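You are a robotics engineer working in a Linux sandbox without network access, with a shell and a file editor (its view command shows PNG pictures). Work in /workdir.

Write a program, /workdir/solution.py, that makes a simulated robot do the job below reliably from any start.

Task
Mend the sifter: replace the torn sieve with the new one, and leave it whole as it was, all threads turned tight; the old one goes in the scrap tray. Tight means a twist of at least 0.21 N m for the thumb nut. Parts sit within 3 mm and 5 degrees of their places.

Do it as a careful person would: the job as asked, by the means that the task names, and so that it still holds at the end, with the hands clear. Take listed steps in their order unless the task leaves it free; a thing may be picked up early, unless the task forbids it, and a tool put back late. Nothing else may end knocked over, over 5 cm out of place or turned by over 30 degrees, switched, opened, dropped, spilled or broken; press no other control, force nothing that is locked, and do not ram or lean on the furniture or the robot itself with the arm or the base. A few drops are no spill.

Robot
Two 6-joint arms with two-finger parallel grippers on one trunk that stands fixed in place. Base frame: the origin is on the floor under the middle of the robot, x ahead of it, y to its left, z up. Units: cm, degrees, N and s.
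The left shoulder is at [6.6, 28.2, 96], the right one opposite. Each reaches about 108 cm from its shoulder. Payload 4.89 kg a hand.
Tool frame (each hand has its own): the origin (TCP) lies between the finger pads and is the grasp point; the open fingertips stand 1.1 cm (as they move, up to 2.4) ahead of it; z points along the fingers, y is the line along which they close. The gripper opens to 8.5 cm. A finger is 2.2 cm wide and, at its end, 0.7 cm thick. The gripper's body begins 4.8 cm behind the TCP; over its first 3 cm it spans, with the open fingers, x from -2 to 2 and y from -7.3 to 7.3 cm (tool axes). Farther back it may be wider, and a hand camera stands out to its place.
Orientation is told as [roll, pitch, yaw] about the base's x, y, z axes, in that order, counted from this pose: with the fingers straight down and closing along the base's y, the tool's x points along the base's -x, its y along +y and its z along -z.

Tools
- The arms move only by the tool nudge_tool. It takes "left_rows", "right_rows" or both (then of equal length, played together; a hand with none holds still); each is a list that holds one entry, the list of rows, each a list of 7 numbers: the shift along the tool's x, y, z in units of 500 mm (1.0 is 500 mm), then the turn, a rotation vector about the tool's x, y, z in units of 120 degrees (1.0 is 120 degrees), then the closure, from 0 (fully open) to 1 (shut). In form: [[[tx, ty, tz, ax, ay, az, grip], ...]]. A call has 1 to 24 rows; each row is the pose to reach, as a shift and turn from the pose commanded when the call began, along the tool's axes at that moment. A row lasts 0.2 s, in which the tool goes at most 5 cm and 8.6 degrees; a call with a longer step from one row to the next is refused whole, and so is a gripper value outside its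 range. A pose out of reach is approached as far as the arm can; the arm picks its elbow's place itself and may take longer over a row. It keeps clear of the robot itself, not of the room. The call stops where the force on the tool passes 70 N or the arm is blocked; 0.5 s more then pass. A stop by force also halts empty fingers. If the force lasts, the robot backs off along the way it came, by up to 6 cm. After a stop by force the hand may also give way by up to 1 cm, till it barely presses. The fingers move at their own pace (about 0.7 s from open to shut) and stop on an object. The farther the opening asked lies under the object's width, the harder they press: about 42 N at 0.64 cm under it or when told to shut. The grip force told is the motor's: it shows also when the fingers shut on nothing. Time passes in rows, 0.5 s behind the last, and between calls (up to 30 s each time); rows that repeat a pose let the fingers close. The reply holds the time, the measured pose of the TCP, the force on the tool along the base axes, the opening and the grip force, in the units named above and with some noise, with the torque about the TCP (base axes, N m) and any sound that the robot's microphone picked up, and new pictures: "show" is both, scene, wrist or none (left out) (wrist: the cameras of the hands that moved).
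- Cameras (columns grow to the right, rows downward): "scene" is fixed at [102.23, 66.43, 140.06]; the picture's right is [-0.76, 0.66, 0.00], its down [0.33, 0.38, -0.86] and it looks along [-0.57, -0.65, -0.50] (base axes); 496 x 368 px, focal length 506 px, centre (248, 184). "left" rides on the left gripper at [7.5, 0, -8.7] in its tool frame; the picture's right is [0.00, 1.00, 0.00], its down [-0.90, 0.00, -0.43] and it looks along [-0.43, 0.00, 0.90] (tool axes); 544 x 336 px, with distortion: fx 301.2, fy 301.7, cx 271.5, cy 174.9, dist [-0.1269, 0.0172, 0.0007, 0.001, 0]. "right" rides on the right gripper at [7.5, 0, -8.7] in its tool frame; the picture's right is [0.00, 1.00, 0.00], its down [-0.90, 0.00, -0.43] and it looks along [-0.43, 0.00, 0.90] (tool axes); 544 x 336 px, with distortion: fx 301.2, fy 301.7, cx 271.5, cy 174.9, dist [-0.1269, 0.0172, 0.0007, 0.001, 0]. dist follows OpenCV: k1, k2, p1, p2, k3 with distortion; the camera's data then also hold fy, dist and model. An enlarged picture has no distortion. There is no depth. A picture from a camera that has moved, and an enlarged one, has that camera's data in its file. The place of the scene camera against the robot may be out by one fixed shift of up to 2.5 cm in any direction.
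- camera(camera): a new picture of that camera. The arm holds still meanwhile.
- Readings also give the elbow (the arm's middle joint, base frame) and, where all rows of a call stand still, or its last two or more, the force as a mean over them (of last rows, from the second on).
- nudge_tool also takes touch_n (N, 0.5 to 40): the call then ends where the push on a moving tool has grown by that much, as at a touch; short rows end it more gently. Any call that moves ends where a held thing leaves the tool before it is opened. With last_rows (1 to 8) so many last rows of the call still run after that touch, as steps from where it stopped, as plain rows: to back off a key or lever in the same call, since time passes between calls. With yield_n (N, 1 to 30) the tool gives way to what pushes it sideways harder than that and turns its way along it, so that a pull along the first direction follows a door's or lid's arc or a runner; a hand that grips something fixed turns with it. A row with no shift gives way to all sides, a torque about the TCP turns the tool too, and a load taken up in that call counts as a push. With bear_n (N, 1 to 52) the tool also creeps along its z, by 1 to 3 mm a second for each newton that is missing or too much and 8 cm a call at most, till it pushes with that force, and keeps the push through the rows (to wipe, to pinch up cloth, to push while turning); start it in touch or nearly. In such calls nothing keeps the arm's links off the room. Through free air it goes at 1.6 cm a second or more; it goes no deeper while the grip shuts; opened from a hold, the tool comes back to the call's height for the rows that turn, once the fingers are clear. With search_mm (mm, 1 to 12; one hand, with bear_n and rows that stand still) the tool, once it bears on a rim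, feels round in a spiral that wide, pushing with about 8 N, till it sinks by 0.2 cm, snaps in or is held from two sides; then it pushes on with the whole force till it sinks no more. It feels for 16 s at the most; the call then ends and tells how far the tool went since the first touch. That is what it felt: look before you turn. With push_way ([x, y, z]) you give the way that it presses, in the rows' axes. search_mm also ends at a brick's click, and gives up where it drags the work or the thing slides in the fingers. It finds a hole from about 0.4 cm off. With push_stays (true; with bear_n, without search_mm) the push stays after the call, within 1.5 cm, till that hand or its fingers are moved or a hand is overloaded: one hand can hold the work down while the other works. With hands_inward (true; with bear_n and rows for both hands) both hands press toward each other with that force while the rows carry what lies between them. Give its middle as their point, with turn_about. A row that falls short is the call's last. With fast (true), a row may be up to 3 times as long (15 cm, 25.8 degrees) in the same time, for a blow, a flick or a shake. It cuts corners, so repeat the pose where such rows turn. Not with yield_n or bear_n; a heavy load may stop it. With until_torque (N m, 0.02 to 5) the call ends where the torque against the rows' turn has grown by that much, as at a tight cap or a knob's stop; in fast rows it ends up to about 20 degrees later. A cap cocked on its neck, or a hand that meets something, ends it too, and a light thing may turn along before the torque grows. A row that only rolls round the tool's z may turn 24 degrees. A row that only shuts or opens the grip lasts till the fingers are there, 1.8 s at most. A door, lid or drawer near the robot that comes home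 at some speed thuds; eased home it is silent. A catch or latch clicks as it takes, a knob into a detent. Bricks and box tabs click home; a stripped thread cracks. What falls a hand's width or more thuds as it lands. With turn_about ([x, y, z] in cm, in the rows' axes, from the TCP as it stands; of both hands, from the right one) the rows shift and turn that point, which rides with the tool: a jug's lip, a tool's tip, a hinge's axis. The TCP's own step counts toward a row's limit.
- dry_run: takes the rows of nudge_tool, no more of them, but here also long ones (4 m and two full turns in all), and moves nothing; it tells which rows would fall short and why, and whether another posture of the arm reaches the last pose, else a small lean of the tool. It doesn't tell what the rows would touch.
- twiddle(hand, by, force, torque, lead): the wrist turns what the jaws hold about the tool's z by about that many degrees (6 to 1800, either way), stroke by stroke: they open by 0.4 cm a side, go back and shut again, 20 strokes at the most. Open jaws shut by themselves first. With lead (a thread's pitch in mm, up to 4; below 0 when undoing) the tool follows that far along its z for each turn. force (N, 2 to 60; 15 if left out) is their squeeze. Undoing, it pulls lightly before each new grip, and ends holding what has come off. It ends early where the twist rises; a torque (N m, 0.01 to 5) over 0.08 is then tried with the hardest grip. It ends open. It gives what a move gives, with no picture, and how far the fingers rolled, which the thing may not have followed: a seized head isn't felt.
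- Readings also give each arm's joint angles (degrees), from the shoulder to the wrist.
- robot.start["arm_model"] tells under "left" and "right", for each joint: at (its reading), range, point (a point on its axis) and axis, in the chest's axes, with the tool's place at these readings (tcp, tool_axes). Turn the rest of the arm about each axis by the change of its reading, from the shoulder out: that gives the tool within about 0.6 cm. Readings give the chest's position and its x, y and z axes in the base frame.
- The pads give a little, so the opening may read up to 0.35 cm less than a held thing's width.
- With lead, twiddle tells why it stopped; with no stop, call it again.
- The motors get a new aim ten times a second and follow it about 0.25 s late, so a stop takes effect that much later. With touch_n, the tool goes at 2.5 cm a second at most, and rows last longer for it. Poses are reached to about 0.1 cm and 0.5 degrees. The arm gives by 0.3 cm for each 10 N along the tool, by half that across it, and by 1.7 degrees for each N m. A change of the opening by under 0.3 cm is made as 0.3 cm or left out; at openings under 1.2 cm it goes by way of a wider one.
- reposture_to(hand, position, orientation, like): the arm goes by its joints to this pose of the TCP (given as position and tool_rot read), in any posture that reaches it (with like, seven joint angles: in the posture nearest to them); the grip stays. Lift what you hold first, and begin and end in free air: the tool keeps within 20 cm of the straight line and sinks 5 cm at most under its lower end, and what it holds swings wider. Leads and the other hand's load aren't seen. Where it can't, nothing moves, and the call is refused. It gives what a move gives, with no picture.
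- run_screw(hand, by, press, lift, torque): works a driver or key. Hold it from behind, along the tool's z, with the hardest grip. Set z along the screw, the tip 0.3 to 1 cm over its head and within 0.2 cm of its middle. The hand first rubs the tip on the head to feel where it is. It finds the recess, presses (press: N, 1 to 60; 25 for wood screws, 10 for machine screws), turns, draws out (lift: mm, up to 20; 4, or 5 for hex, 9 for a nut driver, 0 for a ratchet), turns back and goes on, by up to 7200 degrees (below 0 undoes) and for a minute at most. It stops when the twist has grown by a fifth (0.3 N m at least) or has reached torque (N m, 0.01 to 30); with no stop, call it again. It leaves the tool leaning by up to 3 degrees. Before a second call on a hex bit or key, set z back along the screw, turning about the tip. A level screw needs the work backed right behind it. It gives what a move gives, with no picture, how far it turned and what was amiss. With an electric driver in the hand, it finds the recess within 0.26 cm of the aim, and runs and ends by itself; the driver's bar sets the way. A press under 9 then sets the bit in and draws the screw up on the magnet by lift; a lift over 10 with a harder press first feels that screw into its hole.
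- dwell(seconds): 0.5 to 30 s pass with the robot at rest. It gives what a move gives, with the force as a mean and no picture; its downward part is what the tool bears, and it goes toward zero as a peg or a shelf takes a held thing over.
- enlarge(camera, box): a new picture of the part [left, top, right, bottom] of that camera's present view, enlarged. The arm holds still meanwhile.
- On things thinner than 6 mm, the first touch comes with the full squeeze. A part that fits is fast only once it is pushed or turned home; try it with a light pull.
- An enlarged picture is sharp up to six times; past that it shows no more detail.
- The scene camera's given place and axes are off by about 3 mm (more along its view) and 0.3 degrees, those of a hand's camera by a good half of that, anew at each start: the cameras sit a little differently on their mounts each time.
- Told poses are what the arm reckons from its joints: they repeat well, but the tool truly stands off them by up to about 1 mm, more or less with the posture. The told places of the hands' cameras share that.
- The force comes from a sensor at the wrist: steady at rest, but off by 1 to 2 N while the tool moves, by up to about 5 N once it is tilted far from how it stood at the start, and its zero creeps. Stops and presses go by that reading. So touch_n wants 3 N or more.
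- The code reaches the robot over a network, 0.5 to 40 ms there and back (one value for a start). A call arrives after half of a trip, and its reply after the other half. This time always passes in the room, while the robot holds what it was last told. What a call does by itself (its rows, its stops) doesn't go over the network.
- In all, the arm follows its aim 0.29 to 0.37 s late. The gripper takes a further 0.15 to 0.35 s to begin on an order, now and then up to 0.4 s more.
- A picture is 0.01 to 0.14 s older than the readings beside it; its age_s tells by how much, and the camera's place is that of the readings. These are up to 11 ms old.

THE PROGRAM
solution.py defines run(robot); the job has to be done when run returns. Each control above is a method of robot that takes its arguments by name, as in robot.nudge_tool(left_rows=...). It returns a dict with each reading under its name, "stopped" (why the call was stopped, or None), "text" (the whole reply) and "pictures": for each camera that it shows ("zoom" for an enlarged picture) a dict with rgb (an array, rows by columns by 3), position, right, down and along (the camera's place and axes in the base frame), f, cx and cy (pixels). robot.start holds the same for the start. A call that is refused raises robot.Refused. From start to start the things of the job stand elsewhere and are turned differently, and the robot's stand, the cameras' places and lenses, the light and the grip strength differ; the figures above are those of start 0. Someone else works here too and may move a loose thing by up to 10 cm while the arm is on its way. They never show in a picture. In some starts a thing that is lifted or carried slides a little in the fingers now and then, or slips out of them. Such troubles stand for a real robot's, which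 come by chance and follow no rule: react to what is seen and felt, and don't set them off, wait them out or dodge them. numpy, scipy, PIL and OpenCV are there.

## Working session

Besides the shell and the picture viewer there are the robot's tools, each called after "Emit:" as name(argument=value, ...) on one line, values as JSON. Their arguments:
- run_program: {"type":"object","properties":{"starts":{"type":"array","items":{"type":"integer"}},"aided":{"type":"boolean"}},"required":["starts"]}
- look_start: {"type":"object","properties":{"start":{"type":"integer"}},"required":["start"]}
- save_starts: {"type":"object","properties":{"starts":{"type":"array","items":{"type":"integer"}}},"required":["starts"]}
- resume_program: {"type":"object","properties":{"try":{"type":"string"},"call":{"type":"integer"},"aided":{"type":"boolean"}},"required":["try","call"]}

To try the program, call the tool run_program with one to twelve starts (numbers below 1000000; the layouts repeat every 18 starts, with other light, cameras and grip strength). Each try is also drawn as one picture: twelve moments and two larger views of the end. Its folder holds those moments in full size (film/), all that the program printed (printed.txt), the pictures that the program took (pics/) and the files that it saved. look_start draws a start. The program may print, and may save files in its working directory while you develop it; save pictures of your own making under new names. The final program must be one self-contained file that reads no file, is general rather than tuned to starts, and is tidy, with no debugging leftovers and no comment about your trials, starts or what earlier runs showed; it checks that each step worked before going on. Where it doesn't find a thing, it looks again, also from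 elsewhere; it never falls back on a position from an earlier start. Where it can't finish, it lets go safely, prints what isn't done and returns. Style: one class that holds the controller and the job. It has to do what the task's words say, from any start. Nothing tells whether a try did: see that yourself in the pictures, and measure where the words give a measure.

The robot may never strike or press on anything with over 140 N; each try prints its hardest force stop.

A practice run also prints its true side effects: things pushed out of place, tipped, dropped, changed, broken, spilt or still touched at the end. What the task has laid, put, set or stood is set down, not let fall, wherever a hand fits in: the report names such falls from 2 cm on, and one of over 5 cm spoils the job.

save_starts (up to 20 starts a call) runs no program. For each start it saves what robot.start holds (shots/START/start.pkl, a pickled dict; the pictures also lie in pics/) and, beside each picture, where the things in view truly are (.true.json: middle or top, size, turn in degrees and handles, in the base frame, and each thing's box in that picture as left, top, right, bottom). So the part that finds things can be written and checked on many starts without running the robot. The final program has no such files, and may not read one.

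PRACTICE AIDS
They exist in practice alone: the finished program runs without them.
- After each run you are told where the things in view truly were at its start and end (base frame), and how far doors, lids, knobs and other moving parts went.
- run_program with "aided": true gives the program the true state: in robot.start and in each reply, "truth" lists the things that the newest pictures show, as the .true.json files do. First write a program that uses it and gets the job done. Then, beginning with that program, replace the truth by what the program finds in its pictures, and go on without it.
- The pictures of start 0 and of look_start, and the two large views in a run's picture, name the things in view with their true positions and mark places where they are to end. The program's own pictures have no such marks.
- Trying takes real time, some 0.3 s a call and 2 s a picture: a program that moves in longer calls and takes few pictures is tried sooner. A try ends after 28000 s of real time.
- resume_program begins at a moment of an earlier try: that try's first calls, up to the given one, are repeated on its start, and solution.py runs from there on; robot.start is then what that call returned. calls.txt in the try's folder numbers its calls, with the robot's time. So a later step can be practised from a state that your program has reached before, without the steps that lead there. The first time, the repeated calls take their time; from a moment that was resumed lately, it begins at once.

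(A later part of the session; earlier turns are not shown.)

```bash
cd /workdir && cat src/3_handling.py src/4_finding.py
```

```text
    # ---- Picking up and setting down

    def _fetch(self, part, places, choices, relay=True):
        """Pick a part up so that it can be set down at one of the places."""
        for _ in range(5):
            if self.held is part:
                return
            plan = self._plan(part, places, choices)
            if plan is None and relay:
                self._reserve(part, self.arms)
                self._park(part)
            elif plan is None:
                self._block(part)
                part.lost = not part.mounted
                self._make_room(part)
                raise InterruptedError(f"no grip suits the {part.name} and its spot")
            else:
                arm, grip, part.pose = plan
                self._use(arm)
                if self._reach_for(part, grip):
                    self._pick_up(part, grip)
        if self.held is not part:
            part.lost = not part.mounted
            raise InterruptedError(f"the {part.name} is not where it was seen")

    def _make_room(self, part):
        """If a part can't be gripped as it lies, move its nearest neighbour that can."""
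        def free(thing):
            turns = self._turns(thing.pose, thing.shape.period)
            return self._plan(thing, turns, self._choices(thing)) is not None

        others = [other for other in (*self.nuts, self.bar, self.lid, self.upper, self.new)
                  if not other.mounted and self._apart(other.pose, part.pose) < 15 and free(other)]
        if others and not free(part):
            other = min(others, key=lambda other: self._apart(other.pose, part.pose))
            other.spot = None
            self._park(other)

    def _pick_up(self, part, grip):
        """Close the fingers on a part and lift it. Only a picture tells where they hold the bar."""
        self._close_on(part, part.shape.squeeze)
        self._take(part, grip)
        resting = part.mounted or math.isclose(part.pose[2, 3], TABLE + part.shape.height)
        if not self._gauge(resting) and resting and part is self.bar and self._is_central(grip):
            self._back_off(part, self._hand(), f"the {part.name} is not held by its middle")
        self._lift()

    def _take(self, part, grip):
        self.held, self.grip, self.bias = part, grip, np.eye(4)

    def _tip_over(self, nut):
        """Turn a nut that does not lie upright by a quarter turn, and set it down so."""
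        before = nut.shape
        after = nut.lies[[lie is before for lie in nut.lies].index(True) - 1]
        quarter = after.lie @ inv(before.lie)
        self._reserve(nut, [self._nearest_arm(nut)])
        spot = self._at_height(nut.spot, TABLE + after.height)
        places = [place @ quarter for place in self._turns(spot, 0)]
        self._fetch(nut, places, [(arm, self._make_grip(before, lean, yaw)) for arm in self.arms
                                  for lean, yaw in ((55, 0), (35, 180))])
        nut.shape, self.grip, self.bias = after, quarter @ self.grip, np.eye(4)
        self._attempt(f"turn the {nut.name} over", self._park, nut)
        if nut.shape is nut.lies[0]:
            self._examine(nut, nut.shape, nut.pose)

    def _reach_for(self, part, grip):
        """Bring the open fingers round a part. False if it turns out to be elsewhere."""
        def differ(first, second):
            return self._apart(first, second) > 1.0 or norm((first - second)[:3, :3]) > 0.3

        if self.arm.correction is None:
            self._calibrate(part)
        aim = part.pose @ grip
        self._travel(self._hover(aim), part.shape.opening + (part.pose[2, 2] < 0.95))
        self._sight(part, from_here=True)
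        goal = part.pose @ grip
        if differ(aim, goal):
            return False
        if differ(self._hand(), goal):
            self._travel(self._hover(goal))
        if self._lower(goal) > 0.25:
            self._back_off(part, goal, f"the fingers do not get round the {part.name}")
        return True

    def _close_on(self, part, opening):
        self._set_opening(opening)
        if not self._grips(part):
            self._back_off(part, self._hand(), f"the fingers have missed the {part.name}")

    def _back_off(self, part, hand, reason):
        """Leave a grip that has failed. It is avoided from now on, and a loose part sought anew."""
        self.snags.append(hand)
        part.lost = not part.mounted
        self._release()
        raise InterruptedError(reason)

    def _grips(self, part):
        width, nominal = self._reading("grip_width"), part.shape.width
        return self._reading("grip_force") > 5 and max(0.15, nominal - 0.5) < width < nominal + 0.6

    def _lift(self):
        """Draw the held part straight up, and leave it if it sticks."""
        part, start = self.held, self._hand()
        clear = self._at_height(start, min(start[2, 3] + 3.0, self._hover(start)[2, 3]))
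        if self._follow([clear], 1.0, hold=0, touch_n=12):
            self._follow([start])
            self._release()
            raise InterruptedError(f"the {part.name} sticks")
        part.mounted = False
        self._leave_nook()
        self._travel(self._hover(self._hand()))

    def _leave_nook(self):
        """Take a nut that has fallen beside a rod out from under the bar."""
        load = self._hand() @ inv(self.grip)
        for nut in self.nuts:
            away = (load - self.stand @ nut.seat)[:2, 3]
            if norm(away) < 4.0 and load[2, 3] < TOP_RIM:
                self._follow([self._pose(*away * (4.5 / norm(away) - 1)) @ self._hand()])

    def _set_down(self, place, lead_in=0.0):
        """Lower the held part on to a place until it bears. Returns how far above it stays."""
        self._travel(self._hover(place @ self.grip))
        self._gauge()
        goal = place @ self.grip
        if self._ease(self.arm, goal, self.held) == -math.inf:
            raise InterruptedError(f"the {self.held.name} lies too askew in the fingers")
        self._travel(self._hover(goal))
        if self._lower(goal, lead_in + 0.8, 1.2) > 0.2 and lead_in:
            self._follow([self._pose(z=-0.5) @ goal], 0.1, hold=0, touch_n=7)
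        self._gauge()
        rim = self._ring(self.held.shape.radius + max(self.held.shape.centres))[0]
        return self._apply(self._hand() @ inv(self.grip), rim)[:, 2].max() - place[2, 3]

    def _lower(self, goal, slow=0.4, beyond=0.0):
        """Go straight down to a pose or past it, but only until something is felt."""
        if self._apart(self._hand(), goal) > 4.0:
            raise InterruptedError("the arm has fallen short")
        for z, step, force in ((slow, 2.0, 6), (-beyond, 0.12, 4)):
            above = self._at_height(goal, self._hand()[2, 3])
            if self._follow([above, self._pose(z=z) @ goal], step, hold=0, touch_n=force):
                break
        return self._hand()[2, 3] - goal[2, 3]

    def _release(self):
        """Open the fingers a little and rise clear."""
        part, self.held = self.held, None
        if part:
            part.pose = self._resting(self._hand() @ inv(self.grip))
        self._set_opening(min(FULL_OPENING, self._reading("grip_width") + 1.3))
        self._travel(self._hover(self._hand()))

    def _resting(self, pose):
        return self._with_yaw(pose, self._values(pose)[5])

    # ---- Finding things

    def _sweep(self):
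        """Wide pictures from high over the working arm's side of the table."""
        for x, y, z in ((40, 40, 120), (62, 50, 118), (76, 30, 114), (58, 22, 120),
                        (44, 8, 120), (66, 0, 114)):
            self._travel(self._pose(x, y * self.arm.side, z), FULL_OPENING)
            yield self._picture()

    def _sight(self, thing, reach=1.5, from_here=False):
        """Bring a thing's pose up to date."""
        seen = self._observe(thing.shape, thing.pose) if from_here else None
        if seen is None:
            seen = self._inspect(thing.shape, thing.pose, reach)
        tolerance = 1.0 if self.arm.correction is None else 0.35
        if thing.mounted and (seen is None or self._apart(seen, thing.pose) > tolerance):
            self._sight_stand()
            seen = self._inspect(thing.shape, thing.pose)
        if seen is None:
            thing.lost = not thing.mounted
            raise InterruptedError(f"the {thing.name} is not where it was")
        thing.pose = seen

    def _confirm(self, part, place, tolerance):
        """Check that a part lies where it was set down."""
        seen = self._observe(part.shape, place)
        if seen is None or self._apart(seen, place) > tolerance:
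            seen = self._inspect(part.shape, place)
        part.pose, part.lost = place if seen is None else seen, seen is None
        if seen is None or self._apart(seen, place) > tolerance:
            raise InterruptedError(f"the {part.name} is not seen in its place")

    def _search(self, thing):
        """Find a thing that was dropped or moved: round where it last was, then anywhere."""
        near = self._at_height(self._resting(thing.pose), TABLE + thing.shape.height)
        tried = []

        def views():
            for height, turn in ((28, 0), (36, 120), (36, 120)):
                self._take_stance(thing.shape, near, height, turn)
                yield self._picture()
            for arm in sorted(self.arms, key=lambda arm: arm is not self.arm):
                if arm is self.arm or not self.held:
                    self._use(arm)
                    yield from self._sweep()

        for view in views():
            for shape, pose in self._glimpses(view, thing):
                if all(norm((pose - other)[:3, 2:] * (5, 1)) > 2.0 for other in tried):
                    if self._examine(thing, shape, pose):
                        return
                    tried.append(pose)
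        raise RuntimeError(f"the {thing.name} is nowhere to be seen")

    def _glimpses(self, view, thing):
        """How a picture may show a thing on the table or on the sifter, the likeliest first."""
        floors = [(self._centre_of(view, TABLE), min(0.7 * (view.pose[2, 3] - TABLE), 35)),
                  (self._pose(*thing.pose[:2, 3], TABLE), HEAP_REACH)]
        floors += [(self._at_height(self.stand, self._top_part().seat[2, 3] - depth), HEAP_REACH)
                   for depth in (0.7, 3.5)]
        fits = [(self._apart(pose, thing.pose) / 100 - support, shape, pose)
                for shape in thing.lies for floor, reach in floors for pose, support in
                self._detect(view, shape, self._pose(z=shape.height) @ floor, reach, True)
                if not self._is_another(thing, pose)]
        return [(shape, pose) for _, shape, pose in sorted(fits, key=lambda fit: fit[0])
                if any(self._posture(arm, self._resting(pose)).spare > -12 for arm in self.arms)]

    def _top_part(self):
        return next(thing for thing in self.things if thing.mounted and thing.seat[0, 3] == 0)

    def _is_another(self, thing, pose):
        """Whether a sighting is of a known thing that looks alike, as the lid's knob does a nut."""
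        return any(math.dist(other.pose[:3, 3], pose[:3, 3]) < 2.0 for other in self.things
                   if other is not thing and other is not self.held
                   and (abs(other.shape.radius - thing.shape.radius) < 0.1
                        or other is self.lid and thing is not self.bar))

    def _examine(self, thing, shape, near):
        """Look closely at what may be a lost thing, and if it is, note how it lies."""
        floor = near[2, 3] - shape.height
        floor = TABLE if floor < TABLE + 2.5 else floor
        guesses = [(lie, self._at_height(self._resting(near), floor + lie.height))
                   for lie in thing.lies] + [(shape, near)] * bool(near[2, 2] < 0.97)
        for turn in (0, 120):
            self._take_stance(shape, near, 9, turn)
            view = self._picture(self._apply(near, self._hull(shape, 2.0)))
            fits = [(support + 0.1 * (lie is self.shapes["upturned nut"]), lie, pose)
                    for lie, guess in guesses
                    for pose, support in self._detect(view, lie, guess, 2.0, True)
                    if support >= BEYOND_DOUBT and not self._is_another(thing, pose)
                    and (thing.seat[0, 3] == 0 or self._is_plain(view, lie, pose))]
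            if fits:
                _, thing.shape, thing.pose = max(fits, key=lambda fit: fit[0])
                thing.lost = False
                return True
        return False

    def _is_plain(self, view, shape, pose):
        """Whether a sighting has a nut's plain surface. Any outline finds edges in a mesh."""
        contrast = norm(np.concatenate(self._gradients(view, 0.8), axis=-1), axis=-1)
        probes = self._apply(pose, np.r_[0.7 * shape.probes, 1.3 * shape.probes])
        plain = self._coloured(view, shape.colour) & (contrast < 0.14)
        return self._sample(plain, self._project(view, probes)).mean() > 0.55

    def _rod_mark(self, nut):
        """What shows at the top of a nut's rod, and its pose."""
        if nut.mounted:
            return nut.shape, nut.pose
        shape = self.shapes["rod in bar" if self.bar.mounted else "bare rod"]
        return shape, self._at_height(self.stand @ nut.seat, ROD_TOP)

    def _sight_stand(self):
        """Bring the stand's pose up to date from its two rods."""
        for turn in (0, 120, 120, 120):
            ends = [self._inspect(*self._rod_mark(nut)) for nut in self.nuts]
            stand = self._pair(*([] if end is None else [(end, 1)] for end in ends))
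            if stand is not None:
                return self._set_stand(stand)
            top = self._top_part()
            self._take_stance(top.shape, top.pose, 16, turn)
            view = self._picture()
            for middle, _ in self._detect(view, top.shape, self.stand @ top.seat, 14)[:1]:
                stand = self._pair(*(
                    [fit for fit in self._detect(view, shape, self._at_height(middle, end[2, 3]), 9)
                     if abs(self._apart(fit[0], middle) - ROD_OFFSET) < 0.6]
                    for shape, end in map(self._rod_mark, self.nuts)))
                self._set_stand(self._at_height(middle, 0) if stand is None else stand)
        raise InterruptedError("the rods of the stand are not in sight")

    def _pair(self, firsts, seconds):
        """The stand's pose from the best two sightings that lie as far apart as its rods."""
        axis = (1, 0) if self.stand is None else self.stand[:2, 0]
        pairs = [(p + q, a[:2, 3], b[:2, 3]) for a, p in firsts for b, q in seconds
                 if abs(self._apart(a, b) - 2 * ROD_OFFSET) < 0.6 and (b - a)[:2, 3] @ axis >= 0]
        if not pairs:
            return None
        _, a, b = max(pairs, key=lambda pair: pair[0])
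        return self._pose(*(a + b) / 2, yaw=math.degrees(math.atan2(*(b - a)[::-1])))

    def _set_stand(self, stand):
        self.stand = stand
        for thing in self.things:
            if thing.mounted:
                z = (thing.seat if thing.pose is None else thing.pose)[2, 3]
                thing.pose = self._at_height(stand @ thing.seat, z)

    def _inspect(self, shape, near, reach=1.5):
        """The pose of a thing close to where it is expected; or None.

        Unless the first picture shows it fully, it is looked at from other sides.
        """
        for turn, support in ((0, FULLY_SEEN), (90, CLEARLY_SEEN), (-90, CLEARLY_SEEN)):
            self._take_stance(shape, near, 2 + 2 * reach, turn)
            if (seen := self._observe(shape, near, reach, support)) is not None:
                return seen
        return None

    def _observe(self, shape, near, reach=1.5, support=CLEARLY_SEEN):
        """The pose of a thing close to where it is expected, from where the hand is; or None."""
        view = self._picture(self._apply(near, self._hull(shape, reach)))
        seen = self._detect(view, shape, near, reach)
        return seen[0][0] if seen and seen[0][1] >= support else None

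    def _gauge(self, resting=False):
        """Measure how the held part lies in the fingers. Tells if the picture shows it there.

        While the part still rests, its pose is known. What the picture is out by then is taken
        off all later measurements.
        """
        part, hand = self.held, self._hand()
        expected = hand @ inv(self.grip) @ inv(self.bias)
        view = self._picture(self._apply(expected, self._hull(part.shape, 0.6)), hide_held=False)
        freedom = (0.3, 0.1, 0.3, 1.5, 3.0, 1.0)
        pose, support = self._best_fit(view, part.shape, [expected], freedom)
        if resting:
            bias = inv(pose) @ part.pose
            if support >= BEYOND_DOUBT and all(np.abs(self._values(bias)) < LARGEST_BIAS):
                self.bias, self.grip = bias, inv(part.pose) @ hand
            return support >= CLEARLY_SEEN
        if support < FULLY_SEEN:
            slides = itertools.product((0, -0.5, 0.5), (0, -0.6, 0.6), (0, -8, 8))
            starts = [expected @ self._pose(x=x, z=z, pitch=pitch) for x, z, pitch in slides]
            pose, support = self._best_fit(view, part.shape, starts, freedom)
        if support >= BEYOND_DOUBT:
            self.grip = inv(pose @ self.bias) @ hand
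        return support >= CLEARLY_SEEN

    def _weave(self, sieve):
        """The yaw of the wires of a sieve's mesh in the sieve's frame, from their spectrum."""
        line = np.linspace(-1.28, 1.28, 256)
        patch = self._apply(sieve, self._grid(line, line, -MESH_DEPTH))
        view = self._picture(patch.reshape(-1, 3))
        grey = self._sample(view.image.mean(-1), self._project(view, patch))
        window = np.outer(*[np.hanning(len(line))] * 2)
        spectrum = np.abs(np.fft.fft2((grey - grey.mean()) * window, (1024, 1024)))
        x, y = np.meshgrid(*[np.fft.fftfreq(1024, line[1] - line[0])] * 2)
        peak = np.argmax(spectrum * (np.hypot(x, y) > 3.0))
        return math.degrees(math.atan2(y.flat[peak], x.flat[peak]))

    def _calibrate(self, thing):
        """Find how the camera sits on its mount, from views of one thing from all round."""
        arm = self.arm
        self._travel(self._hover(self._hand()), FULL_OPENING)
        self._sight(thing)
        toward = (arm.base - thing.pose[:3, 3]) * (1, 1, 0)
        heading = self._posture(arm, thing.pose).heading
        cameras, pixels = [], []
        for back, height, turn in ((3.5, 6, 150), (8, 12, 110), (3.5, 6, 50),
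                                   (3.5, 6, -50), (8, 12, -110), (3.5, 6, -150)):
            position = thing.pose[:3, 3] + back * toward / norm(toward) + (0, 0, height)
            self._travel(self._within_reach(self._pose(*position, yaw=heading + turn)))
            view = self._picture(self._apply(thing.pose, self._hull(thing.shape, 1.0)))
            for pose, _ in self._detect(view, thing.shape, thing.pose, 1.0)[:1]:
                cameras.append(view)
                pixels.append(self._project(view, pose[:3, 3]))
        if len(cameras) < 4:
            raise InterruptedError(f"the {thing.name} shows in too few pictures")

        def errors(unknown):
            point = thing.pose[:3, 3] + (*unknown[6:], 0)
            misses = [unknown[:6] / (0.2, 0.2, 0.5, 0.2, 0.2, 0.2)]
            for camera, pixel in zip(cameras, pixels):
                moved = SimpleNamespace(**{**vars(camera),
                                           "pose": camera.pose @ self._pose(*unknown[:6])})
                misses.append((self._project(moved, point) - pixel)
                              / self._scale(camera, thing.pose) / 0.015)
            return np.concatenate(misses)

        result = least_squares(errors, np.zeros(8), loss="soft_l1", f_scale=2.0)
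        if np.abs(result.fun).max() > 10:
            raise InterruptedError(f"the views of the {thing.name} disagree")
        arm.correction = self._pose(*result.x[:6])

    def _map_table(self, views):
        """For each cell of the table's plane, the distance to its edge or to anything foreign."""
        cells, wood, seen = self._cells(), 0, 0
        stand = np.concatenate([self._apply(self._at_height(self.stand, z), self._ring(9.5)[0]
                                            * (1, 0.6, 1)) for z in (TABLE, NUT_TOP)])
        for view in views:
            self._mask(view, stand)
            pixels = self._project(view, cells)
            wood += self._sample(self._coloured(view, WOOD), pixels)
            seen += self._sample(view.free, pixels)
        bare = np.uint8((wood > 0.45 * seen) & (seen > 0.5))
        known = [self._columns(thing, thing.pose) for thing in (self.new, self.tray)]
        for x, y, radius, _ in np.concatenate([self._stand_columns(2.5), *known]):
            bare[norm(cells[..., :2] - (x, y), axis=-1) < radius + 1.5] = 1
        bare = cv2.morphologyEx(bare, cv2.MORPH_CLOSE, np.ones((3, 3), np.uint8))
        self.table_room = cv2.distanceTransform(bare, cv2.DIST_L2, 5) - 0.5

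    def _cells(self):
        x, y = (corner + np.arange(size) for corner, size in zip(MAP_CORNER, MAP_SIZE))
        return self._grid(x, y, TABLE)
```

```bash
cd /workdir && cat src/5_planning.py src/6_motion.py; cat dev/trace.py
```

```text
    # ---- Planning

    def _choices(self, part, exact=False):
        """The arms and grips that may be used on a part.

        Unless it is to be fitted, they may lean far and lie off its middle, for reach or room.
        """
        leans = (0, 8, -8, 16, -16, 25, -25, 35, -35)[:3 if exact else None]
        return [(arm, self._pose(x=shift) @ self._make_grip(part.shape, lean, yaw, way))
                for shift in part.shape.shifts[:1 if exact else None] for lean in leans
                for arm in self.arms for yaw in (0, 180)
                for way in ((1, -1) if part.shape.pinch[0] else (1,))]

    def _make_grip(self, shape, lean=0, yaw=0, way=1):
        """A grip that leans about the closing line and keeps the fingertips off the table."""
        side, depth = shape.pinch
        angle = math.radians(abs(lean))
        lowest = (FINGERTIP - PINCH) * math.cos(angle) + FINGER_WIDTH / 2 * math.sin(angle)
        depth = max(depth, lowest + 0.1 - shape.height)
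        return self._pose(y=way * side, z=depth, pitch=lean) @ self._pose(z=PINCH, yaw=yaw)

    @staticmethod
    def _is_central(grip):
        return abs(grip[0, 3] - PINCH * grip[0, 2]) < 0.1

    def _turns(self, pose, period):
        """A pose turned by every multiple of a period; any turn will do for a round thing."""
        return [pose @ self._pose(yaw=yaw) for yaw in range(0, 360, period or 20)]

    def _plan(self, part, places, choices):
        """The easiest arm, grip and reading of the part's pose for a move to one of the places."""
        sources = [part.pose] if part.mounted else self._turns(part.pose, part.shape.period)
        best, plan = -math.inf, None
        for arm, grip in choices:
            lean = math.degrees(math.acos(min(1, grip[2, 2])))
            shifted = not self._is_central(grip)
            cost = lean / 3 + 12 * shifted + 3 * (arm is not self.arm)
            if 10 - cost > best and not (part.mounted and (lean > 10 or shifted)):
                end, _ = self._easiest(arm, part, grip, places)
                start, source = self._easiest(arm, part, grip, sources, 1.5)
                if start + end - cost > best:
                    best, plan = start + end - cost, (arm, grip, source)
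        return plan

    def _easiest(self, arm, part, grip, poses, bonus=0.0):
        """Score and pose of the easiest of a part's poses; the first one gets a bonus."""
        twist = self._posture(self.arm, self._hand()).twist
        scores = [self._ease(arm, pose @ grip, part) - bonus * (index > 0)
                  - abs(self._posture(arm, pose @ grip).twist - twist) / 300
                  for index, pose in enumerate(poses)]
        return max(scores), poses[int(np.argmax(scores))]

    def _plan_turning(self, nut):
        """The arm, grip and range of yaws that give the longest strokes on a nut's rod."""
        plans = []
        for arm, lean in itertools.product(self.arms, (0, 8, -8)):
            grip = self._make_grip(nut.lies[0], lean)
            seat = self.stand @ nut.seat
            yaws = self._posture(arm, seat).heading + np.arange(-160, 161, 10)
            usable = [self._ease(arm, self._with_yaw(seat, yaw) @ grip, nut) > -math.inf
                      for yaw in yaws]
            for good, run in itertools.groupby(zip(usable, yaws), key=lambda pair: pair[0]):
                run = [yaw for _, yaw in run]
                if good and run[-1] - run[0] >= 80:
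                    merit = run[-1] - run[0] - 10 * abs(lean) + (arm is self._nearest_arm(self.lid))
                    plans.append(SimpleNamespace(arm=arm, grip=grip, low=run[0], high=run[-1],
                                                 span=run[-1] - run[0], trim=np.zeros(3),
                                                 merit=merit))
        if not plans:
            raise RuntimeError(f"the {nut.name} is out of reach")
        return max(plans, key=lambda plan: plan.merit)

    def _nearest_arm(self, thing):
        """The first arm, unless only the other one has the thing within easy reach."""
        where = (self.stand if thing.mounted or thing.pose is None else thing.pose)[:2, 3]
        return min(self.arms, key=lambda arm: max(EASY_REACH, math.dist(arm.base[:2], where)))

    def _reserve(self, part, arms):
        """Choose a spot of bare table for a part, near the stand and in reach of the arms."""
        cells = self._cells()[..., :2]
        room = self.table_room
        taken = [self._columns(other, pose) for other in self.things if other is not part
                 for pose in (other.pose, other.spot) if pose is not None]
        for x, y, radius, _ in np.concatenate([self._stand_columns(2.3), *taken]):
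            room = np.minimum(room, norm(cells - (x, y), axis=-1) - radius)
        distance = norm(cells - self.stand[:2, 3], axis=-1)
        cost = distance - 1.2 * np.minimum(self.table_room - part.shape.radius, 12)
        for arm in arms:
            cost += 10 * np.maximum(norm(cells - arm.base[:2], axis=-1) - EASY_REACH, 0)
        best, part.spot = -math.inf, None
        for yaw in range(0, part.shape.period or 1, 15):
            axis = self._pose(yaw=yaw)[:2, 0]
            margin = np.min([self._sample(room, cells - MAP_CORNER + x * axis)
                             for x in part.shape.centres], axis=0) - part.shape.radius
            merit = np.where((distance > 18) & (margin > 2), 4 * np.minimum(margin, 4) - cost,
                             -math.inf)
            if merit.max() > best:
                best, cell = merit.max(), cells.reshape(-1, 2)[merit.argmax()]
                part.spot = self._pose(*cell, TABLE + part.shape.height, yaw=yaw)
        if part.spot is None:
            raise RuntimeError(f"there is no room on the table for the {part.name}")

    def _block(self, part):
        """Give up a part's spot for good."""
        away = norm(self._cells()[..., :2] - part.spot[:2, 3], axis=-1)
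        self.table_room, part.spot = np.minimum(self.table_room, away), None

    def _take_stance(self, shape, pose, height, turn):
        """Go where the camera sees a thing past the fingers and whatever they hold."""
        roll, pitch, yaw = self._values(self._hand())[3:]
        tilt = (roll, pitch) if self.held else (0, 0)
        camera = self._camera(self.arm.lens, self.arm.mount, np.eye(4))
        points = self._apply(pose, self._hull(shape, 0.3))
        twist = self._posture(self.arm, self._hand()).twist
        best, stance = -math.inf, None
        for change, x, y in itertools.product(range(-180, 180, 30), (-4, 0, 6, 14),
                                              (0, -4, 4, -8, 8, -13, 13)):
            hand = self._with_yaw(pose, yaw + turn + change) @ self._pose(-x, -y, height, *tilt)
            offset = (hand @ self.arm.mount - pose)[:2, 3]
            cost = (abs(change) / 60 + math.hypot(x + 2, y) / 8
                    + norm(pose[:2, 2] - offset / max(norm(offset), 20)) * 8 * norm(pose[:2, 2]))
            if -cost > best:
                hand = self._hover(hand)
                posture = self._posture(self.arm, hand)
                shown = self._sample(camera.free, self._project(camera, self._apply(
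                    inv(hand), points))).mean()
                merit = 18 * (shown - 1) - cost - abs(posture.twist - twist) / 300
                if posture.spare > 0.5 and abs(posture.twist) < WRIST_RANGE and merit > best:
                    best, stance = merit, hand
        if stance is not None:
            self._travel(stance)

    def _within_reach(self, pose, spare=1.0):
        """A safe pose at or above the given one, drawn toward the arm as far as need be."""
        toward = (self.arm.base - pose[:3, 3]) * (1, 1, 0)
        while self._posture(self.arm, self._hover(pose)).spare < spare:
            pose = self._pose(*0.3 * toward / norm(toward)) @ pose
        return self._hover(pose)

    def _ease(self, arm, pose, part):
        """How comfortably a hand works on a part at a pose, up to 5; minus infinity if it can't."""
        posture = self._posture(arm, pose)
        if posture.spare < 0.3 or abs(posture.twist) > WRIST_RANGE or pose[2, 2] < 0.45:
            return -math.inf
        spare = self._posture(arm, self._hover(pose, arm=arm, part=part)).spare
        spheres = self._spheres(posture, pose, part.shape.opening)
        columns = [self._columns(other, other.pose) for other in self.things
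                   if other is not part and other is not self.tray and other.pose is not None
                   and (other.seat is None or not other.mounted or not self._covers(other, part))]
        gap, dip = self._gaps(spheres, np.concatenate([self._stand_columns(), *columns]))
        clearance = np.min(gap[dip > 0], initial=2.5)
        if spare < 0.3 or clearance < 0.4 or min(spheres[:, 2] - spheres[:, 3]) < TABLE - 0.2:
            return -math.inf
        snags = sum(math.dist(pose[:3, 3], snag[:3, 3]) < 2.0
                    and abs(pose[:3, 1] @ snag[:3, 1]) > 0.85 for snag in self.snags)
        return min(spare, 2.5) + clearance - 15 * abs(pose[2, 1]) - 3 * snags

    @staticmethod
    def _covers(other, part):
        """Whether a thing has to come off before a part of the sifter can be handled."""
        return other.seat[2, 3] > part.seat[2, 3]

    def _hover(self, pose, arm=None, part=None):
        """The given pose, raised as far as the hand and its load need to move sideways."""
        spheres = self._spheres(self._posture(arm or self.arm, pose), pose, 4.0)
        part = part or self.held
        if part:
            shape = part.shape
            load = (pose @ inv(self.grip) if part is self.held
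                    else self._resting(pose) @ inv(self._make_grip(shape)))
            bottom = self._apply(load, self._hull(shape, 0.0))[:, 2].min()
            extent = shape.radius + max(shape.centres) + self._apart(load, pose)
            spheres = np.r_[spheres, [(*pose[:2, 3], bottom + extent, extent)]]
        columns = [(0, 0, math.inf, TABLE + 4.0)]
        if self.stand is not None:
            columns.append((*self.stand[:2, 3], ROD_OFFSET + 1.5, NUT_TOP))
        gap, dip = self._gaps(spheres, np.array(columns))
        return self._pose(z=max(0.0, (dip + 1.0 - 3 * np.maximum(gap - 2.0, 0)).max())) @ pose

    @staticmethod
    def _gaps(spheres, columns):
        """For each sphere and upright column, their level gap and how far the top overlaps."""
        gap = norm(spheres[:, None, :2] - columns[:, :2], axis=-1) - spheres[:, 3:] - columns[:, 2]
        return gap, columns[:, 3] - spheres[:, 2:3] + spheres[:, 3:]

    def _spheres(self, posture, pose, opening):
        """The hand, its camera and the forearm as rows of x, y, z and radius."""
        spheres = [(-7.5, 0, 10, 3.0), (0, 0, 11, 4.6), (0, 0, 17, 4.6), (0, 0, HAND_LENGTH, 4.5)]
        for side in (-1, 1):
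            spheres += [(0, side * (opening / 2 + 0.2), 1.1 - FINGERTIP, 1.1),
                        (0, side * (opening / 2 + 1.5), 2.5, 1.8), (0, side * 4.5, 6.5, 2.5)]
        spheres = np.array(spheres)
        return np.r_[np.c_[self._apply(pose, spheres[:, :3]), spheres[:, 3]],
                     np.c_[posture.links, np.full(len(posture.links), 4.5)]]

    def _columns(self, thing, pose):
        """A thing as rows of x, y, radius and top."""
        centres = self._apply(pose, [(x, 0, 0) for x in thing.shape.centres])
        return np.insert(centres, 2, thing.shape.radius, axis=1)

    def _stand_columns(self, margin=0.0):
        base = itertools.product(np.linspace(-9.4, 9.4, 17), np.linspace(-5.9, 5.9, 11))
        columns = np.array([(x, y, 0.7 + margin, TABLE + 1.8) for x, y in base]
                           + [(x, 0, 0.8, ROD_TOP - 0.8) for x in (-ROD_OFFSET, ROD_OFFSET)])
        columns[:, :2] = self._apply(self.stand, columns[:, :3] * (1, 1, 0))[:, :2]
        return columns

    @staticmethod
    def _posture(arm, pose):
        """Spare reach, heading, wrist twist and points along the forearm for a hand's pose."""
        up = pose[:3, 2]
        wrist = pose[:3, 3] + HAND_LENGTH * up - arm.base
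        heading = math.atan2(wrist[1], wrist[0]) + arm.side * math.asin(
            min(1, ARM_OFFSET / math.hypot(*wrist[:2])))
        across = np.array([-math.sin(heading), math.cos(heading), 0])
        forward = np.cross(across, up)
        bend = wrist - WRIST_LINK * forward / norm(forward)
        end = bend + arm.side * ARM_OFFSET * across
        length = norm(end)
        along = min(UPPER_ARM, (UPPER_ARM ** 2 - FOREARM ** 2 + length ** 2) / (2 * length))
        rise = math.sqrt(UPPER_ARM ** 2 - along ** 2)
        elbow = (end * along + np.cross(end, across) * rise) / length
        return SimpleNamespace(
            spare=UPPER_ARM + FOREARM - length, heading=math.degrees(heading),
            twist=math.degrees(math.atan2(-forward @ pose[:3, 1], forward @ pose[:3, 0])),
            links=arm.base + np.r_[np.linspace(bend, end, 3), np.linspace(end, elbow, 7)[1:]])

    # ---- Motion

    def _use(self, arm):
        if arm is not self.arm:
            self._travel(self.arm.home)
            self.arm = arm

    def _travel(self, goal, opening=None):
        """Go to a pose over everything on the way, turning the way that the wrist allows."""
        hand = self._hand()
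        start, end = self._values(hand), self._values(goal)
        first, last = self._posture(self.arm, hand), self._posture(self.arm, goal)
        turn = last.twist - first.twist + last.heading - first.heading
        end[5] = start[5] + turn + self._wrap(end[5] - start[5] - turn)
        step = 3.0 if self.held else 4.5
        count = math.ceil(max(norm((end - start)[:3]) / step, norm((end - start)[3:]) / 7.5, 1))
        path = [self._within_reach(self._pose(*values), 0.15)
                for values in np.linspace(start, end, count + 1)]
        if path[0][2, 3] > start[2] + 1.0:
            self._follow(path[:1], step, hold=0)
        if opening and not self.held:
            self.arm.opening = opening
        if stopped := self._follow([*path[1:], goal], step, hold=2):
            raise InterruptedError(stopped)

    def _follow(self, path, step=4.0, hold=1, **options):
        """Go straight from the measured pose through the given ones. Returns why it stopped."""
        hand, poses = self._hand(), []
        for start, end in itertools.pairwise([hand, *path]):
            shift = (end - start)[:3, 3]
            turn = Rotation.from_matrix(start[:3, :3].T @ end[:3, :3]).as_rotvec()
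            count = math.ceil(max(norm(shift) / step, math.degrees(norm(turn)) / 8) - 0.02)
            for share in np.linspace(0, 1, max(count, 1) + 1)[1:]:
                pose = self._pose(*shift * share) @ start
                pose[:3, :3] = start[:3, :3] @ Rotation.from_rotvec(turn * share).as_matrix()
                poses.append(inv(hand) @ pose)
        return self._play(poses + poses[-1:] * hold, **options)

    def _set_opening(self, opening):
        self.arm.opening = opening
        self._play([np.eye(4)] * 2)

    def _play(self, poses, **options):
        """Move through poses given in the hand's own frame. Returns why it stopped, if it did."""
        origin, closure = np.eye(4), 1 - self.arm.opening / FULL_OPENING
        for first in range(0, len(poses), 24):
            rows, turn = [], np.zeros(3)
            for pose in poses[first:first + 24]:
                local = TOOL_AXES @ inv(origin) @ pose @ TOOL_AXES
                last, turn = turn, Rotation.from_matrix(local[:3, :3]).as_rotvec(degrees=True)
                if norm(turn - last) > 180:
                    turn *= 1 - 360 / norm(turn)
                rows.append(np.r_[local[:3, 3] / 50, turn / 120, closure].round(7).tolist())
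            origin = pose
            self.state = self.robot.nudge_tool(**{f"{self.arm.name}_rows": [rows]}, **options)
            if self.held and not self._grips(self.held):
                part, self.held = self.held, None
                part.pose, part.mounted, part.lost = self._hand(), False, True
                raise InterruptedError(f"the {part.name} has slipped out of the fingers")
            if self.state["stopped"]:
                self.knocks += "passed its limit" in self.state["stopped"]
                break
        return self.state["stopped"]

    def _reading(self, name):
        return self.state[f"{self.arm.name}_{name}"]

    def _hand(self):
        return self._pose(*self._reading("position"), *self._reading("tool_rot"))



# ======== dev tracer ========
import pickle as _pk, time as _tm, traceback as _tb
import builtins as _bi
def print(*a):
    with open('log.txt', 'a') as f: _bi.print(*a, file=f)
    if not str(a[0]).startswith((' ', 'Done', 'Trying')): _bi.print(str(a[0])[:600].split('Not done')[0])
_N = [0]; _D = [0]; _TR = {}
def _f(m, a):
    if isinstance(a, np.ndarray) and a.shape == (4, 4):
        v = m._values(a); return '<%.2f %.2f %.2f|%.1f %.1f %.1f>' % tuple(v)
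    if isinstance(a, SimpleNamespace):
        if hasattr(a, 'name'): return a.name
        if hasattr(a, 'edges'): return [k for k, v in m.shapes.items() if v is a][0]
        if hasattr(a, 'low'): return '%s[%.0f,%.0f]' % (a.arm.name, a.low, a.high)
        return 'view%s' % getattr(a, 'n', '')
    if isinstance(a, (list, tuple)): return '(' + ','.join(_f(m, b) for b in a[:3]) + ')'
    if isinstance(a, (float, np.floating)): return '%.2f' % a
    return str(a)[:70]
def _wrapm(name, extra=None):
    old = getattr(SifterMender, name)
    def new(m, *a, **k):
        r = old(m, *a, **k)
        print('  %6.1f c%d %s(%s) -> %s %s' % (m.state['time'], m.robot.calls, name[1:], ' '.join(_f(m, b) for b in a), _f(m, r), extra(m) if extra else ''))
        return r
    setattr(SifterMender, name, new)
def _st(m):
    return '%s F%s T%s w%.2f/%.0f' % (_f(m, m._hand()), m._reading('contact_force'), m._reading('ft_torque')[2], m._reading('grip_width'), m._reading('grip_force'))
for _n in ('_close_on', '_turn', '_lower', '_set_down', '_lift', '_is_caught', '_regrip'): _wrapm(_n, _st)
_wrapm('_weave'); _wrapm('_line_up'); _wrapm('_detect'); _wrapm('_release', _st); _wrapm('_confirm'); _wrapm('_set_stand'); _wrapm('_tip_over')
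_wrapm('_reserve', lambda m: [_f(m, t.spot) for t in m.things if t.spot is not None][-9:] if 0 else '')
_wrapm('_calibrate', lambda m: np.round(m._values(m.arm.correction), 3))
_og = SifterMender._gauge
def _gauge(m, resting=False):
    g = m.grip; fits = []; of = m._fit
    m._fit = lambda *a, **k: (fits.append(of(*a, **k)), fits[-1])[1]
    ok = _og(m, resting); del m._fit
    print('  %6.1f GAUGE %s %s q%.2f/%.2f w%.2f v%d %s' % (m.state['time'], m.held.name, _f(m, g @ inv(m.grip)), fits[0][1], max(f[1] for f in fits), m._reading('grip_width'), _N[0] - 1, 'bias' + _f(m, m.bias) if resting else ''))
    return ok
SifterMender._gauge = _gauge
_op = SifterMender._picture
def _picture(m, points=None, hide_held=True):
    v = _op(m, points, hide_held); v.n = _N[0]; _N[0] += 1
    _pk.dump(dict(pic=m.robot.pic, gains=m.arm.gains, pose=v.pose, free=v.free, hand=m._hand(), arm=m.arm.name, cal=m.arm.correction is not None, held=m.held and m.held.name, grip=m.grip, width=m._reading('grip_width'), truth=m.robot.truth), open('v%03d.pkl' % v.n, 'wb'))
    return v
SifterMender._picture = _picture
_od = SifterMender._detect
def _detect(m, view, shape, near, reach, askew=False):
    r = _od(m, view, shape, near, reach, askew)
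    _TR.setdefault('det', []).append((view.n, _f(m, shape), near, reach, r)); _pk.dump(_TR, open('trace.pkl', 'wb'))
    return r
SifterMender._detect = _detect
_oa = SifterMender._attempt
def _attempt(m, title, *a):
    d = {k: v for k, v in vars(m).items() if k != 'robot'}
    _pk.dump(d, open('ck%d.pkl' % m.robot.calls, 'wb')); print('  CK', m.robot.calls, title)
    return _oa(m, title, *a)
SifterMender._attempt = _attempt
def _restore(robot, path):
    m = SifterMender.__new__(SifterMender); d = _pk.load(open(path, 'rb')); vars(m).update(d)
    m.robot = _R(robot); m.robot.calls = int(path.split('ck')[-1][:-4]); m.state = {**m.state, **robot.start}
    old, m.shapes = m.shapes, m._make_shapes()
    m.bias = np.eye(4); m.snags = []
    for a in m.arms: a.gains = getattr(a, 'gains', np.ones(3))
    for t in m.things:
        k = [k for k, v in old.items() if v is t.shape][0]; t.shape = m.shapes[k]; t.lost = False; t.misses = 0
        t.lies = [m.shapes[n] for n in (NUT_LIES if 'nut' in k else [k])]
    return m
def _tru(m, *names):
    return ' '.join('%s(%s y%d t%d)' % (x['name'].split()[0][:5], ' '.join(map(str, x['centre'])), x['yaw'], x['tilt']) for x in _TR['truth'][-1][2] if 'centre' in x and any(n in x['name'] for n in names))
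class _R:
    def __init__(s, r): s.r = r; s.start = r.start; s.Refused = r.Refused; s.calls = 0; s.truth = None
    def __getattr__(s, n):
        def call(**k):
            o = getattr(s.r, n)(**k); s.calls += 1
            if o.get('pictures'): s.pic = list(o['pictures'].values())[0]; s.truth = o.get('truth')
            if o.get('truth'): _TR.setdefault('truth', []).append((s.calls, {k: v for k, v in o.items() if k.endswith(('_position', '_tool_rot', 'contact_force', 'ft_torque', 'grip_width')) or k == 'time'}, o['truth']))
            odd = [l for l in o['text'].split('\n') if not l.startswith(('right_', 'left_', 'chest', 'time', 'left joints', 'right joints')) and 'as was asked' not in l and 'amount asked' not in l]
            if odd and n == 'nudge_tool': print('      c%d NOTE' % s.calls, [l[:200] for l in odd])
            return o
        return call
_os = SifterMender._search
def _search(m, t):
    k = {'cla': 'clamp', 'lid': 'sieve lid', 'tor': 'torn', 'upp': 'red', 'new': 'new', 'scr': 'tray'}.get(t.name[:3], 'nut'); t0 = _tm.time(); n0 = _N[0]
    try: _os(m, t)
    finally: print('  FOUND' if not t.lost else '  NOTFOUND', t.name, _f(m, t.shape), _f(m, t.pose), 'views %d-%d' % (n0, _N[0] - 1), '%.0fs' % (_tm.time() - t0), _tru(m, k) if 'truth' in _TR else '')
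SifterMender._search = _search
def run(robot):
    m = SifterMender(_R(robot))
    try: m.run()
    except Exception: print(_tb.format_exc())
    _TR.update(room=m.table_room); _pk.dump(_TR, open('trace.pkl', 'wb'))
```

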